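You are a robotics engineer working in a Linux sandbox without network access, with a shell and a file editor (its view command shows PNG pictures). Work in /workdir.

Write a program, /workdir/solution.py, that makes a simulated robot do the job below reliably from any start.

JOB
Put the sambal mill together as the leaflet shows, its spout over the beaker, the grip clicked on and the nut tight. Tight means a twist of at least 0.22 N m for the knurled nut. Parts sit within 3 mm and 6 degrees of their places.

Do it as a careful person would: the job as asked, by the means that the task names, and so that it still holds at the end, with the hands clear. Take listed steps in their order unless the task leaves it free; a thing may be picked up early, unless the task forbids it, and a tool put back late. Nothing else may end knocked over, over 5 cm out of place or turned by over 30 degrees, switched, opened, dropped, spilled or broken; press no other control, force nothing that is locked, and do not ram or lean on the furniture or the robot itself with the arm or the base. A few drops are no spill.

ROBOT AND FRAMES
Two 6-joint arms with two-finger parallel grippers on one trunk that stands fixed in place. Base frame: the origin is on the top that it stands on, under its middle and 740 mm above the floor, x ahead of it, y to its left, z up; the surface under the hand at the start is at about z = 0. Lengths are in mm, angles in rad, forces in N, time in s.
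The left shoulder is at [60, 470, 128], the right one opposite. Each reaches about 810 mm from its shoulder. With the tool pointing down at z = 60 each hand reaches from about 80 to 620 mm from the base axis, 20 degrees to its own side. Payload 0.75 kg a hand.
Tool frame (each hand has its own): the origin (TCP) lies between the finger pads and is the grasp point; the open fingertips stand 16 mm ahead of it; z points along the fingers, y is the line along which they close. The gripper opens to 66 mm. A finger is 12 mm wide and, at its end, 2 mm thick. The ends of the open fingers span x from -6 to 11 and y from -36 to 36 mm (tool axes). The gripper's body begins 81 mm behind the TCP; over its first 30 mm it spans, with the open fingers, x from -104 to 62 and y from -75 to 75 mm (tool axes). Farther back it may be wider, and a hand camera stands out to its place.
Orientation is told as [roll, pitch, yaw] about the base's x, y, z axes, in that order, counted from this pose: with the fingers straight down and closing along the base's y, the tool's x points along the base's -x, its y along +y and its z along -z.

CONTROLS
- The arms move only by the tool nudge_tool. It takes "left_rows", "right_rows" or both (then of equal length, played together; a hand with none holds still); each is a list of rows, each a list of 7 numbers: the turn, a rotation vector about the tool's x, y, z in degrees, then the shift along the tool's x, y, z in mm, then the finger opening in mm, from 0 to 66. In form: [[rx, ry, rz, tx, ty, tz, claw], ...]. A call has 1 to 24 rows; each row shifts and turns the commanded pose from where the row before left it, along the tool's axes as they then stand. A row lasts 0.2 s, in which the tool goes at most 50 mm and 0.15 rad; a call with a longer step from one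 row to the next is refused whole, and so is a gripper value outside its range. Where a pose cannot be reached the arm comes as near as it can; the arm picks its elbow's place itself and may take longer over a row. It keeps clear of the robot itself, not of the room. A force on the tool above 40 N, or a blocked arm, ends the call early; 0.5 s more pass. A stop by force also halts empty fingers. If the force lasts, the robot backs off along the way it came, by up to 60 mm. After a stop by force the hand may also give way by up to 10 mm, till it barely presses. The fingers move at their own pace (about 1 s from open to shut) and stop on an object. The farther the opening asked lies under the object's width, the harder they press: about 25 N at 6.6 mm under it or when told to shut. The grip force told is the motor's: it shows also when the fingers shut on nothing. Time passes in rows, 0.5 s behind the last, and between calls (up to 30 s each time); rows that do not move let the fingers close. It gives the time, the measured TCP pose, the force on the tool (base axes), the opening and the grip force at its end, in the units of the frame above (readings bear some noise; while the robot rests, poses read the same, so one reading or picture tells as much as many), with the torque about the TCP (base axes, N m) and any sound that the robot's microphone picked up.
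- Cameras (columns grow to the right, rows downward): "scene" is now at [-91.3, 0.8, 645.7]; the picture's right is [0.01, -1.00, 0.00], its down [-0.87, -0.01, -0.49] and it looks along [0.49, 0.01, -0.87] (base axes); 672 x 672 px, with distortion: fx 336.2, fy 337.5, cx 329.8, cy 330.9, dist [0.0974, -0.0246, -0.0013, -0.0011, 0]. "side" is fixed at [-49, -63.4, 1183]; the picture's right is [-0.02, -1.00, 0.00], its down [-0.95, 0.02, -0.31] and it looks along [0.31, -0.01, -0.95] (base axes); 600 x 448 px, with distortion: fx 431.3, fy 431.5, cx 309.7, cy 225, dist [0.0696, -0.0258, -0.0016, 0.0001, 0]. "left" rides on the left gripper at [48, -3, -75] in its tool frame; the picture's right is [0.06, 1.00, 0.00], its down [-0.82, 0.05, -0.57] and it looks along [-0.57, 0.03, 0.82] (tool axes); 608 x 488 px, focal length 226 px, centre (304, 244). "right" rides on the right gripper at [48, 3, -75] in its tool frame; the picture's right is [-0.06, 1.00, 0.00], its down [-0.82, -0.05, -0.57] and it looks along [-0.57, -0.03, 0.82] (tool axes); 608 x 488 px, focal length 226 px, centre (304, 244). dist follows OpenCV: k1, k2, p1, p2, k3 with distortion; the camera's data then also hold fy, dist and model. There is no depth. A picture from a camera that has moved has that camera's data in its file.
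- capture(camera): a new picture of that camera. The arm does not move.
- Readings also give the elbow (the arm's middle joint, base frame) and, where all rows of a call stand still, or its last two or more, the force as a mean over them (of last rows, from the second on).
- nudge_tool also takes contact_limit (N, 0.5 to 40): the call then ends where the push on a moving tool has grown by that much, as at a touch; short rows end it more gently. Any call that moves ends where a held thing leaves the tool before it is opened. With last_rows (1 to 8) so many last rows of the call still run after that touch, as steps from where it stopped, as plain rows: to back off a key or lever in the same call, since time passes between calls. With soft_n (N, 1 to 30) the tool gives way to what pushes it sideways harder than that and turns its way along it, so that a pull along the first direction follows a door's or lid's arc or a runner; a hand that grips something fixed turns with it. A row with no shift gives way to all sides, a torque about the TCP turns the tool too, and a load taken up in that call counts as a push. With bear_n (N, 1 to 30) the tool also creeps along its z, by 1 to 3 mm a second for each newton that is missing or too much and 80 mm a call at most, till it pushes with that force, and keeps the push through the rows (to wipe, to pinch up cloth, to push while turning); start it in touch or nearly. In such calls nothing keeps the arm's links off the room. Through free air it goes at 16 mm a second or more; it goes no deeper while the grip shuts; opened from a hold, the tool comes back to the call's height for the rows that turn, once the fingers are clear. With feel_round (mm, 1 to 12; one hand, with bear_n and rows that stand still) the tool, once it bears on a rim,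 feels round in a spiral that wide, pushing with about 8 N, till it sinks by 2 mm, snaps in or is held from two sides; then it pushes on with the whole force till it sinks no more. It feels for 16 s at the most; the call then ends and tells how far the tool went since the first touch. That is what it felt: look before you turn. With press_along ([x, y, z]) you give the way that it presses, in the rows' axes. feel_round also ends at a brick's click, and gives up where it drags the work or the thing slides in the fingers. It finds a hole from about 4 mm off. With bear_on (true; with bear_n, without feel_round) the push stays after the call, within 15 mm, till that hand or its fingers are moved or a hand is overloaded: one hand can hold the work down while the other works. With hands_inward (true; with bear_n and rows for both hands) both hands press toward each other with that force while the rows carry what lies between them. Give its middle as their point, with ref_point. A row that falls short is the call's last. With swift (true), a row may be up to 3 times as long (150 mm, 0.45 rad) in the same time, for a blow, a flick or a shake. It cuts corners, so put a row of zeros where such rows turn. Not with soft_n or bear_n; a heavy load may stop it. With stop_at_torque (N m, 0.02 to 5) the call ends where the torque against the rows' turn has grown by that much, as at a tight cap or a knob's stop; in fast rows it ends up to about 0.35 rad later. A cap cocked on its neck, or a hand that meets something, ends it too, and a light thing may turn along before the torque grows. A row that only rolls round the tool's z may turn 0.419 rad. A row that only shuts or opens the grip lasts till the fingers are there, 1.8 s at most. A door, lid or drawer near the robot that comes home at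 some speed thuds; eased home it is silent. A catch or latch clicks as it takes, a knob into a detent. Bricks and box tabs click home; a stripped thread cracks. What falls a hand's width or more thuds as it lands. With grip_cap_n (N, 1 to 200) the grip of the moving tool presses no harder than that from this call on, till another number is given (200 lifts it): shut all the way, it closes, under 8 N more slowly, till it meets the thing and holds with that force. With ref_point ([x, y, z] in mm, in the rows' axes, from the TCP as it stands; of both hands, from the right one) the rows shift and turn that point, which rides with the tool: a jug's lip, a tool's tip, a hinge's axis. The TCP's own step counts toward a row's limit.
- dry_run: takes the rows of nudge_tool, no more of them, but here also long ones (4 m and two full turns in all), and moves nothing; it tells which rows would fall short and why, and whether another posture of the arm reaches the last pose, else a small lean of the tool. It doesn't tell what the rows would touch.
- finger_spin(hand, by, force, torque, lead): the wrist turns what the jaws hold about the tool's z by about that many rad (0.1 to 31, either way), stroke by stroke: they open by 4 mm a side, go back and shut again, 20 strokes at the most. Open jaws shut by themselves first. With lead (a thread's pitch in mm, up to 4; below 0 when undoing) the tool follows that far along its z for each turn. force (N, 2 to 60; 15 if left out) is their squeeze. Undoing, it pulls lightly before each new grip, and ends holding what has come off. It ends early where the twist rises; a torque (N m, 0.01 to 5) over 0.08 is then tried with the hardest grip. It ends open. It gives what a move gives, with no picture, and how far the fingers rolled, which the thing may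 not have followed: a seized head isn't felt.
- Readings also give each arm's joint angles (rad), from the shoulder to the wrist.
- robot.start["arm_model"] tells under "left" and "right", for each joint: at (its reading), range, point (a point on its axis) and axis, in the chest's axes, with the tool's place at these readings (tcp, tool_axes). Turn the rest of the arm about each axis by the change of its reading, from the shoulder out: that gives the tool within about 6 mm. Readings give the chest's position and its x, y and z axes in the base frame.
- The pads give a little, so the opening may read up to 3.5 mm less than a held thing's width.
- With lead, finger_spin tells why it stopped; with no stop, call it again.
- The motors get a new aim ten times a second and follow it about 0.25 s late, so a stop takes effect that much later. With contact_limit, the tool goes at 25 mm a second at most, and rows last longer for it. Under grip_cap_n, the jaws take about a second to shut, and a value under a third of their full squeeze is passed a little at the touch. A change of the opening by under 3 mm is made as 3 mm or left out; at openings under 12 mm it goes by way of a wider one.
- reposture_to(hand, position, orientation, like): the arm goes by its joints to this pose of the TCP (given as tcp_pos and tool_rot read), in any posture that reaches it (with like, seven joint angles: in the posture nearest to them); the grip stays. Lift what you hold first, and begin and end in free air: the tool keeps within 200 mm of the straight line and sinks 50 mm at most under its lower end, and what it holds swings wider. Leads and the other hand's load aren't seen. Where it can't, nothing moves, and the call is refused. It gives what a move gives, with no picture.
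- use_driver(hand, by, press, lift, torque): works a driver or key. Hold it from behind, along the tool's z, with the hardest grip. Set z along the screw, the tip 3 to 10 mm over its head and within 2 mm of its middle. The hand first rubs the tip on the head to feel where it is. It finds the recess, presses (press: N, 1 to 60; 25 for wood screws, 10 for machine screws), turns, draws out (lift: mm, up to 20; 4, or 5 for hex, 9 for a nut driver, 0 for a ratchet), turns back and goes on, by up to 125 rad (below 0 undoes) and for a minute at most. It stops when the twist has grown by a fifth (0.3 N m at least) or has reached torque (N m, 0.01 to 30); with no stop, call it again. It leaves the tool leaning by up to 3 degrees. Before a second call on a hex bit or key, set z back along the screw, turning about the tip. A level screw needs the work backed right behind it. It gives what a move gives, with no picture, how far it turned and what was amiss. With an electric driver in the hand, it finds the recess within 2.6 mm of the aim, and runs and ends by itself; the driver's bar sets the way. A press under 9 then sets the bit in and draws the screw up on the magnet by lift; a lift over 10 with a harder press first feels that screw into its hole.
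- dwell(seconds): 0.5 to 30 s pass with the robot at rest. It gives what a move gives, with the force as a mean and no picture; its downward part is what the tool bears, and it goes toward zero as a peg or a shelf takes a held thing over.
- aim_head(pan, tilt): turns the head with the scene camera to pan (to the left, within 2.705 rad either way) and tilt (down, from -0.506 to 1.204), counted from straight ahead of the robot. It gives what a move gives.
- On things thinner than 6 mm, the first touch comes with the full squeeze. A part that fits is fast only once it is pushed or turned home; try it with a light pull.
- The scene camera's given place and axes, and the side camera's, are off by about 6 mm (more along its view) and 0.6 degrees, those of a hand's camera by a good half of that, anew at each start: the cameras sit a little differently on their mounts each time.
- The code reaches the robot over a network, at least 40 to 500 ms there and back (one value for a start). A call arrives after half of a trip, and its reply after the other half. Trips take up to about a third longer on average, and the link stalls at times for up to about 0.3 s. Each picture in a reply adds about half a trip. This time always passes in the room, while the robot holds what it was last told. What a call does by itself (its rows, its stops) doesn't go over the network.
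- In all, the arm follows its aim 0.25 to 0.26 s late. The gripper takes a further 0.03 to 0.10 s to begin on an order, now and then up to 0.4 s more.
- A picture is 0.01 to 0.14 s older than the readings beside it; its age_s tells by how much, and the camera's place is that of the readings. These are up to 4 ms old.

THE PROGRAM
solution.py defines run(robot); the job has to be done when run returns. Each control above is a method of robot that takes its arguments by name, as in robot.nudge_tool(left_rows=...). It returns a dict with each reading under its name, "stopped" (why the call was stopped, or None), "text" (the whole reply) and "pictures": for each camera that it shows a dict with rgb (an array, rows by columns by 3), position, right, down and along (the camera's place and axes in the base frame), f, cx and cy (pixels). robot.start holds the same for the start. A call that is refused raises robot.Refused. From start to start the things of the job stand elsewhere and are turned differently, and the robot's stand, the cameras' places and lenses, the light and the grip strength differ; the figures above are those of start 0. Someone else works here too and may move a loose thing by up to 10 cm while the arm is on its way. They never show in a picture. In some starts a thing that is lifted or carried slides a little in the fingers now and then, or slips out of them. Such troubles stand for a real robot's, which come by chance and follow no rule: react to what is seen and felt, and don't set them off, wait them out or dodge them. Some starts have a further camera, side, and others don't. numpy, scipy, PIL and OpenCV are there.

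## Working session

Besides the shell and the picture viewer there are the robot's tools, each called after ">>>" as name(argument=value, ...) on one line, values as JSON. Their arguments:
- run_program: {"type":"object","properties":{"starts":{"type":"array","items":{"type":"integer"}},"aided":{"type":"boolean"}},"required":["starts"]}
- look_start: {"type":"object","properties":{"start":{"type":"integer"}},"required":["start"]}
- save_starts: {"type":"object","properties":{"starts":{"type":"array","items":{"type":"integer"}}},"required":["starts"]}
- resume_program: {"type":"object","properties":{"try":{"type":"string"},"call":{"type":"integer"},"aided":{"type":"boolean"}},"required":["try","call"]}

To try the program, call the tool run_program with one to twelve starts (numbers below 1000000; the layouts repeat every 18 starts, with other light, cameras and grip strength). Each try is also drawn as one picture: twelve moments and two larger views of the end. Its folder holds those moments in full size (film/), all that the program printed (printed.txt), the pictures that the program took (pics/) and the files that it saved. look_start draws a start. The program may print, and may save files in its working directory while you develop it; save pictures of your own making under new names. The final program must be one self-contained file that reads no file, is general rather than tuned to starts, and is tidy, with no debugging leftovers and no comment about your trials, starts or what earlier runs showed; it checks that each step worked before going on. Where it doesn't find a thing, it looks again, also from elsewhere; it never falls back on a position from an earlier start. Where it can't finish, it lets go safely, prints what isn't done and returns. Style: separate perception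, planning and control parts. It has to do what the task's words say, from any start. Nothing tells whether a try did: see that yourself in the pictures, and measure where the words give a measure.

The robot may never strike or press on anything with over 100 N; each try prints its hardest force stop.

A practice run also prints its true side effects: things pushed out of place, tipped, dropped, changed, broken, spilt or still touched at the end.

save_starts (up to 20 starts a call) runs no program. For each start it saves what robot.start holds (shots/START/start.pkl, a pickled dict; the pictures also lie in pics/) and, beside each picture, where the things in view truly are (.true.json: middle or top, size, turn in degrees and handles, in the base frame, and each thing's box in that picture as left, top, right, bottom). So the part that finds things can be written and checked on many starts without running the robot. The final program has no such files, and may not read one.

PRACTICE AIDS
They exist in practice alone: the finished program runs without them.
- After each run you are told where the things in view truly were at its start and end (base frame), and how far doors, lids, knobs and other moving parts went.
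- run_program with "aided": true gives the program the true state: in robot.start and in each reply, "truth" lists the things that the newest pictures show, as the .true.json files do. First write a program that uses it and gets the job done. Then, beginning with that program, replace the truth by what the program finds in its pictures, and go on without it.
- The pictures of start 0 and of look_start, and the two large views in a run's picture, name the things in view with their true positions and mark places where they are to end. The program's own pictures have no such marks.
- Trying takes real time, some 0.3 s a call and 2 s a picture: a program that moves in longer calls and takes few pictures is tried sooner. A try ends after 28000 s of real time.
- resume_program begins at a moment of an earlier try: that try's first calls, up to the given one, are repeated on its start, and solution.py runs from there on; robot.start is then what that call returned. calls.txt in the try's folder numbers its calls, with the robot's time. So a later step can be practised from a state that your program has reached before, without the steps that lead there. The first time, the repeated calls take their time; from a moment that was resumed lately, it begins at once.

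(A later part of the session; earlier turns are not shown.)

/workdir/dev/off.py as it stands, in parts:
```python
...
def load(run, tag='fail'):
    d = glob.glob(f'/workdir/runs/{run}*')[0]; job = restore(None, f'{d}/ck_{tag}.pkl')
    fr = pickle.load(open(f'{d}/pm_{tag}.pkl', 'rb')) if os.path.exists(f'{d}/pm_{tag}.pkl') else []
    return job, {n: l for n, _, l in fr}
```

```bash
cd /workdir/dev; cat src/c_vision.py; cat ed.py; cat pl1.py
```

```text
# ======================================================================================================
# Perception: pictures and the fitting of shapes to their edges
# ======================================================================================================

class View:
    """One picture with its camera."""

    def __init__(self, picture):
        self.rgb = np.asarray(picture['rgb'])[..., :3]
        axes = np.array([picture['right'], picture['down'], picture['along']], float).T
        self.pose = frame(picture['position'], Rotation.from_matrix(axes).as_matrix())
        self.focal = np.array([picture['f'], picture.get('fy', picture['f'])], float)
        self.centre = np.array([picture['cx'], picture['cy']], float) - 0.5
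        self.dist = np.array(picture.get('dist', np.zeros(5)), float)
        self.size = np.array(self.rgb.shape[1::-1])
        self.blocked = np.zeros(self.rgb.shape[:2], bool)
        self._slopes = {}

    @property
    def eye(self):
        return self.pose[:3, 3]

    def project(self, points):
        local = (np.asarray(points, float) - self.eye) @ self.pose[:3, :3]
        flat = local[..., :2] / np.maximum(local[..., 2:], 1.0)
        if self.dist.any():
            k1, k2, p1, p2, k3 = self.dist
            x, y = flat[..., 0], flat[..., 1]
            rr = np.minimum(x * x + y * y, 3.0)
            gain = 1 + rr * (k1 + rr * (k2 + rr * k3))
            flat = np.stack([x * gain + 2 * p1 * x * y + p2 * (rr + 2 * x * x),
                             y * gain + 2 * p2 * x * y + p1 * (rr + 2 * y * y)], -1)
        return flat * self.focal + self.centre

    def rays(self, pixels):
        flat = (np.asarray(pixels, float).reshape(-1, 2) - self.centre) / self.focal
        if self.dist.any():
            flat = cv2.undistortPoints(flat[:, None], np.eye(3), self.dist)[:, 0]
        return unit(np.c_[flat, np.ones(len(flat))] @ self.pose[:3, :3].T)

    def on_level(self, pixels, z):
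        rays = self.rays(pixels)
        return self.eye + rays * ((z - self.eye[2]) / np.minimum(rays[:, 2], -1e-3))[:, None]

    def shows(self, pixels, border=3):
        inside = ((pixels > border) & (pixels < self.size - 1 - border)).all(-1)
        at = np.clip(np.round(pixels), 0, self.size - 1).astype(np.intp)
        return inside & ~self.blocked[at[..., 1], at[..., 0]]

    def slopes(self, blur):
        """Structure tensor (xx, xy, yy) of the colour slopes in units of the grain's slope, and the grey slopes."""
        if blur not in self._slopes:
            tone = cv2.GaussianBlur(np.sqrt(self.rgb.astype(np.float32) + 6), (0, 0), blur)
            grey = tone.mean(2, keepdims=True)
            tone = np.concatenate([grey, 1.2 * (tone - grey)], 2)
            gx, gy = (cv2.Scharr(tone, cv2.CV_32F, dx, 1 - dx, scale=1 / 32) for dx in (1, 0))
            tensor = np.dstack([(gx * gx).sum(2), (gx * gy).sum(2), (gy * gy).sum(2)])
            grain = max(float(np.median(tensor[..., 0] + tensor[..., 2])) / 2, (0.012 / blur) ** 2)
            self._slopes[blur] = tensor / grain, np.dstack([gx[..., 0], gy[..., 0]])
        return self._slopes[blur]

    def contrast(self, pixels, normals, signed, blur):
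        """How sharply the picture changes across the given normals (pixels: rows by columns by 2)."""
        where = pixels.astype(np.float32)
        tensor, grey = (cv2.remap(layer, where[..., 0], where[..., 1], cv2.INTER_LINEAR) for layer in self.slopes(blur))
        nx, ny = normals[..., 0], normals[..., 1]
        across = tensor[..., 0] * nx * nx + 2 * tensor[..., 1] * nx * ny + tensor[..., 2] * ny * ny
        along = tensor[..., 0] + tensor[..., 2] - across
        return np.sqrt(np.maximum(across - 2.0 * along, 0)) * ~(signed & ((grey * normals).sum(-1) < 0))


def edge_worth(contrast):
    """From 0 for grain to 1 for a plain edge."""
    return contrast ** 2 / (contrast ** 2 + 6.0 ** 2)


class Trace:
    """The edges of a shape that one view can see, in the shape's frame."""

    def __init__(self, view, shape, pose, others=()):
        eye = carry(inverse(pose), view.eye)
        edges = shape.edges(eye)
        world = carry(pose, edges.points)
        keep = view.shows(view.project(world)) & ((world - view.eye) @ view.pose[:3, 2] > 20)
        keep[keep] = ~shape.hides(edges.points[keep], eye)
        for other, other_pose in others:
            back = inverse(other_pose)
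            keep[keep] = ~other.hides(carry(back, world[keep]), carry(back, view.eye))
        self.view, self.points, self.tangents, self.signed = view, edges.points[keep], edges.tangents[keep], edges.signed[keep]
        self.lengths = np.minimum(self.place(pose)[3] * edges.spans[keep], 4.0) * edges.weights[keep]
        self.labels = edges.labels[keep]  # DEV

    def place(self, pose):
        """World points, their pixels, the edges' normals in the picture and pixels per mm along the edges."""
        world = carry(pose, self.points)
        pixels = self.view.project(world)
        along = (self.view.project(world + 0.1 * self.tangents @ pose[:3, :3].T) - pixels) * 10
        return world, pixels, unit(along)[:, ::-1] * (1, -1), np.linalg.norm(along, axis=1)

    def score(self, pose, blur=0.8):
        """The share of the edges' length that the picture bears out."""
        if not len(self.points):
            return 0.0
        _, pixels, normals, _ = self.place(pose)
        worth = edge_worth(self.view.contrast(pixels[None], normals[None], self.signed, blur)[0])
        return float(worth @ self.lengths / self.lengths.sum())

    def distance(self, pose, other):
        """By how many pixels, on average, the edges move from one pose to the other."""
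        _, pixels, normals, _ = self.place(pose)
        return np.abs(((self.place(other)[1] - pixels) * normals).sum(1)) @ self.lengths / (self.lengths.sum() + 1e-6)

    def match(self, pose, spread):
        """For each point the offset to the likeliest edge across it, its weight and its change per pose step."""
        world, pixels, normals, _ = self.place(pose)
        offsets = np.arange(-2.5 * spread - 1, 2.5 * spread + 1.01, 0.5)
        contrast = self.view.contrast(pixels[:, None] + offsets[:, None] * normals[:, None], normals[:, None],
                                      self.signed[:, None], 0.8 if spread < 3 else 1.4)
        before, here, after = contrast[:, :-2], contrast[:, 1:-1], contrast[:, 2:]
        peak = (here >= before) & (here > after)
        where = offsets[1:-1] + 0.25 * (after - before) / np.maximum(2 * here - before - after, 1e-6) * peak
        merit = peak * edge_worth(here) * np.exp(-0.5 * (where / spread) ** 2)
        best = np.argmax(merit * (1 + 0.15 * np.log1p(here)), 1)
        rows = np.arange(len(best))
        pull = np.stack([((self.view.project(world + 0.1 * axis) - pixels) * normals).sum(1) * 10
                         for axis in np.eye(3)], 1)
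        change = np.c_[pull, np.radians(np.cross(world - pose[:3, 3], pull))]
        return where[rows, best], merit[rows, best] * self.lengths, change


class Fit:
    """A fitted pose, the share of its edges that were found, their length in pixels and the pose's covariance."""

    def __init__(self, pose, score, length, covariance):
        self.pose, self.score, self.length, self.covariance = pose, score, length, covariance

    @property
    def evidence(self):
        """Unlike the score, this does not gain by hiding edges."""
        return (self.score - 0.3) * self.length


def fit_shape(view, shape, pose, doubt, others=(), spreads=(4, 3, 2, 2, 1.3, 1.3, 0.9, 0.9), prior=None):
    """Moves the pose till the shape's edges lie on the picture's.

    doubt holds the six standard deviations (or the covariance) of the prior pose, by default the given one.
    """
    prior = pose if prior is None else prior
    doubt = np.asarray(doubt, float)
    belief = np.diag(1 / doubt ** 2) if doubt.ndim == 1 else np.linalg.inv(doubt)
    known = belief
    for count, spread in enumerate(spreads):
        if count % 3 == 0:
            trace = Trace(view, shape, pose, others)
            if len(trace.points) < 8:
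                return Fit(pose, 0.0, 0.0, np.linalg.inv(belief))
        offsets, weights, change = trace.match(pose, spread)
        weights = weights * 0.4 / max(spread, 1.0)
        known = belief + change.T @ (change * weights[:, None])
        pull = change.T @ (weights * offsets) + belief @ step_between(pose, prior)
        pose = stepped(pose, np.linalg.solve(known, pull))
    return Fit(pose, trace.score(pose), float(trace.lengths.sum()), np.linalg.inv(known))


def probe_shape(view, shape, pose, scatter, doubt, others=(), prior=None, tries=300, keep=4):
    """Tries poses scattered (by this covariance) round the given one and fits the likeliest ones closely."""
    trace = Trace(view, shape, pose, others)
    steps = np.random.default_rng(0).multivariate_normal(np.zeros(6), scatter, tries, method='eigh')
    starts = sorted((stepped(pose, step) for step in steps), key=lambda start: -trace.score(start, 1.1))
    prior = pose if prior is None else prior
    fits = [fit_shape(view, shape, start, doubt, others, (1.5, 1.2, 0.9), prior) for start in [pose] + starts[:keep]]
    return fit_shape(view, shape, max(fits, key=lambda fit: fit.evidence).pose, doubt, others, (1.2, 0.9, 0.9), prior)


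def spun(pose, yaws):
    """The pose turned about the upright through its origin by each of the yaws."""
    return [frame(pose[:3, 3], turn('z', yaw) @ pose[:3, :3]) for yaw in yaws]


def seek_shape(view, shape, starts, doubt, reach, others=(), keep=3):
    """Tries the shape within reach of each of the poses in starts and fits the likeliest tries."""
    step = 1.6 * np.linalg.norm(starts[0][:3, 3] - view.eye) / view.focal[0]
    line = np.arange(-int(reach / step), int(reach / step) + 1) * step
    shifts = np.stack(np.broadcast_arrays(line[:, None], line, 0.0), -1)
    tries = []
    for start in starts:
        trace = Trace(view, shape, start, others)
        if len(trace.points) < 8:
            continue
        some = slice(None, None, 1 + len(trace.points) // 140)
        world, _, normals, _ = trace.place(start)
        pixels = view.project(world[some] + shifts.reshape(-1, 1, 3))
        worth = edge_worth(view.contrast(pixels, normals[some], trace.signed[some], 1.4) * 0.4) * view.shows(pixels)
        scores = (worth.mean(1).reshape(shifts.shape[:2]) - 0.1) * trace.lengths.sum() ** 0.5
        for at in zip(*np.nonzero(scores == ndimage.maximum_filter(scores, 5))):
            tries.append((scores[at], start, shifts[at]))
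    tries.sort(key=lambda entry: -entry[0])
    fits = [fit_shape(view, shape, shifted(start, shift), doubt, others) for _, start, shift in tries[:keep]]
    return max(fits, key=lambda fit: fit.evidence, default=Fit(starts[0], 0.0, 0.0, np.eye(6)))


def silhouette(view, shape, pose, border=0):
    """The pixels that a thing covers, its holes included, and a border round them."""
    covered = np.zeros(view.blocked.shape, np.uint8)
    pixels = np.round(view.project(carry(pose, shape.cloud))).astype(np.int32)
    for first, last in shape.pieces:
        cv2.fillConvexPoly(covered, cv2.convexHull(np.clip(pixels[first:last], -2000, 2000)), 1)
    return cv2.dilate(covered, np.ones((2 * border + 1,) * 2, np.uint8)) > 0
def sub(p,*pairs):
    p='/workdir/dev/'+p; s=open(p).read()
    for a,b in zip(pairs[::2],pairs[1::2]):
        assert a in s,(p,a); s=s.replace(a,b)
    open(p,'w').write(s)
def between(p,a,b,new):
    p='/workdir/dev/'+p; s=open(p).read(); i=s.index(a); j=s.index(b,i) if b else len(s); open(p,'w').write(s[:i]+new+s[j:])
exec(open('/workdir/dev/off.py').read())
from multiprocessing import Pool
def say(*a,**k): pass
def one(s):
    L=pickle.load(open(f'/workdir/dev/lay{s}.pkl','rb')); out=''; t0=time.time(); job=Job.__new__(Job); w=job.world=World()
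    w.calibration=Calibration(standing(*L['base'][:2,3],0,yaw_of(L['base']))); w.fitted={'base':np.eye(4),'spindle':np.eye(4)}
    if L.get('leaflet') is not None: w.furniture.append((SHAPES['leaflet'],L['leaflet']))
    w.loose={k:v for k,v in L.items() if v is not None and k in SEATS}
    for n,seat in SEATS.items():
        fall=SPACER_FALL*(n=='spacer'); goals=[(0.0,shifted(w.base@p,UP*fall)) for p in job.places(n)]
        try:
            if n not in w.loose: raise Trouble('?')
            for k in range(2):
                m=plan_move(n,w.loose[n],goals,seat.entry+APPROACH+6-seat.height-fall,job.obstacles(n)); w.loose[n]=m.goal
                out+=f' {n[:3]}:{m.side[0]}{m.cost:.0f}'+('' if m.final else '>')
                if m.final: break
            w.fitted[n]=inverse(w.base)@shifted(m.goal,-UP*fall)
        except Trouble as e: out+=f' {n[:3]}:'+('?' if str(e)=='?' else 'FAIL'); w.fitted[n]=job.places(n)[0]
        w.loose.pop(n,None)
    try: side,p=plan_press(carry(w.base@w.fitted['grip'],UP*48),job.obstacles()); out+=f' press:{side[0]}{angle_between(p[:3,2],-UP):.0f}'
    except Trouble: out+=' press:FAIL'
    print(s,'%.0fs'%(time.time()-t0),out,flush=True)
if __name__=='__main__': Pool(2).map(one,list(map(int,sys.argv[1:])) or range(18),1)
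```

```bash
cd /workdir/dev; python - <<'P'
import pickle,numpy as np,glob,re
np.set_printoptions(suppress=True,precision=2,linewidth=200)
for d in sorted(glob.glob('/workdir/runs/037*')+glob.glob('/workdir/runs/035*')):
    L=pickle.load(open(d+'/log.pkl','rb')); seq=[]
    for i,(n,kw,r) in enumerate(L):
        if n=='capture' and r.get('truth'):
            t=[x for x in r['truth'] if 'nut' in str(x.get('name',''))]
            if t: seq.append((i,t[0]))
    if not seq: continue
    if d.endswith('10'): print(seq[-1])
    g=max(r.get('left_grip_force',0) for n,kw,r in L),max(r.get('right_grip_force',0) for n,kw,r in L)
    tw=[l for l in open(d+'/log.txt') if 'TWIST' in l]
    out=[];last=None
    for i,t in seq:
        k=(tuple(np.round(t.get('middle',[0,0,0]),1))[2],[v for a,v in t.items() if 'turn' in a or 'yaw' in a])
        if k!=last and k[0]>150: out.append((i,float(k[0]),k[1]))
        last=k
    print(d.split('/')[-1],g,out[-3:],tw and tw[-1].strip())
P
grep -h " width " ../runs/037*/log.txt | awk '{print int($3+0.5)}' | sort -n | uniq -c | tr '\n' ';'
```

```text
035_start1 (33.8, 33.8) [] [859] TWIST [0.25 0.43 0.3 0.3 0.24 0.4 ]
035_start2 (27.5, 27.7) [] []
035_start5 (33.6, 33.8) [] []
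035_start6 (25.9, 25.7) [] [733] TWIST [0.26 0.25 0.29 0.26 0.42]
(916, {'name': 'knurled nut', 'centre': [391.0, 80.0, 206.0], 'size': [34.0, 34.0, 15.0], 'yaw': 152.0, 'tilt': 0, 'foot_top_z': [199.0, 214.0]})
037_start10 (27.9, 27.8) [] [816] TWIST [0.35 0.29 0.25 0.39 0.26]
037_start11 (33.9, 33.9) [] [727] TWIST [0.49 0.42 0.53 0.4 ]
037_start12 (33.8, 34.0) [] [971] TWIST [0.16 0.2 0.18 0.22 0.21 0.43 0.19]
037_start13 (28.7, 29.1) [] [715] TWIST [0.26 0.29 0.36 0.26]
037_start14 (33.9, 33.7) [] [728] TWIST [0.28 0.35 0.41 0.36]
037_start15 (25.4, 0.2) [] []
037_start16 (33.9, 34.0) [] [736] TWIST [0.18 0.25 0.32 0.3 0.3 0.26]
037_start3 (32.5, 31.7) [] [758] TWIST [0.39 0.33 0.36 0.34]
037_start4 (33.8, 0.2) [] []
037_start7 (28.9, 28.8) [] [762] TWIST [0.34 0.38 0.36 0.41]
037_start8 (23.8, 24.0) [] [938] TWIST [0.29 0.31 0.31 0.44]
037_start9 (34.0, 33.6) [] [734] TWIST [0.18 0.28 0.26 0.27 0.28]
      3 2;      9 3;      9 4;      4 5;     11 17;      9 18;      8 24;      3 25;      1 27;      5 28;      4 29;     17 33;      4 34;      2 48;      4 50;      3 51;      9 52;     10 57;
```

```bash
cd /workdir/dev; cat > q5.py <<'P'
import pickle,numpy as np,glob,re,sys
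for d in sorted(sum([glob.glob(f'/workdir/runs/{a}*') for a in sys.argv[1:]],[])):
    L=pickle.load(open(d+'/log.pkl','rb')); out=[];last=None
    for i,(n,kw,r) in enumerate(L):
        if n=='capture' and r.get('truth'):
            for t in r['truth']:
                if 'nut' in t['name'] and t['centre'][2]>150:
                    k=(t['centre'][2],t['yaw'])
                    if k!=last: out.append((i,*k))
                    last=k
    if not out: continue
    g=max(r.get('left_grip_force',0) for n,kw,r in L)
    st=[l for l in open(d+'/log.txt') if '] stroke' in l]; rot=0; first=None
    for l in st:
        m=re.findall(r'\[([^\[\]]*)\]',l); T=np.array(m[1].split(),float); G=np.array(m[2].split(),float)
        if first is None:
            hi=np.flatnonzero(G>0.09)
            if len(hi) and float(l.split()[2])<200: first=rot+22.5*(hi[0]+1)-G[hi[0]]/0.01; 
            rot+=22.5*len(T)
    print(d.split('/')[-1],g,out[-3:],'contact at',first and round(first), 'free',np.median(np.array(re.findall(r'\[([^\[\]]*)\]',st[3])[1].split(),float)) if len(st)>3 else '')
P
python q5.py 035 037
```

```text
035_start1 33.8 [(651, 215.0, 67.0), (861, 206.0, 22.0), (1196, 206.0, 23.0)] contact at 2164 free 0.14
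035_start6 25.9 [(518, 215.0, -103.0), (523, 215.0, -106.0), (735, 206.0, -163.0)] contact at 2189 free 0.125
037_start10 27.9 [(573, 248.0, -30.0), (583, 215.0, -31.0), (818, 206.0, 152.0)] contact at 2302 free 0.15
037_start11 33.9 [(515, 215.0, 138.0), (520, 215.0, 137.0), (729, 206.0, 88.0)] contact at 2134 free 0.1
037_start12 33.8 [(513, 215.0, -97.0), (704, 206.0, 68.0), (973, 206.0, 55.0)] contact at 2326 free 0.14
037_start13 28.7 [(504, 215.0, 116.0), (509, 215.0, 111.0), (717, 206.0, -71.0)] contact at 2298 free 0.13
037_start14 33.9 [(520, 215.0, -35.0), (525, 215.0, -37.0), (730, 206.0, 126.0)] contact at 2330 free 0.16
037_start16 33.9 [(497, 249.0, -125.0), (513, 215.0, -126.0), (738, 206.0, 44.0)] contact at 2322 free 0.15
037_start3 32.5 [(540, 248.0, 41.0), (553, 215.0, 41.0), (760, 206.0, -3.0)] contact at 2168 free 0.14
037_start7 28.9 [(566, 215.0, 17.0), (571, 215.0, 21.0), (764, 206.0, -38.0)] contact at 2186 free 0.17
037_start8 23.8 [(701, 253.0, 116.0), (715, 215.0, 117.0), (940, 206.0, 74.0)] contact at 2147 free 0.19
037_start9 34.0 [(511, 254.0, -127.0), (526, 215.0, -126.0), (736, 206.0, 35.0)] contact at 2322 free 0.12
```

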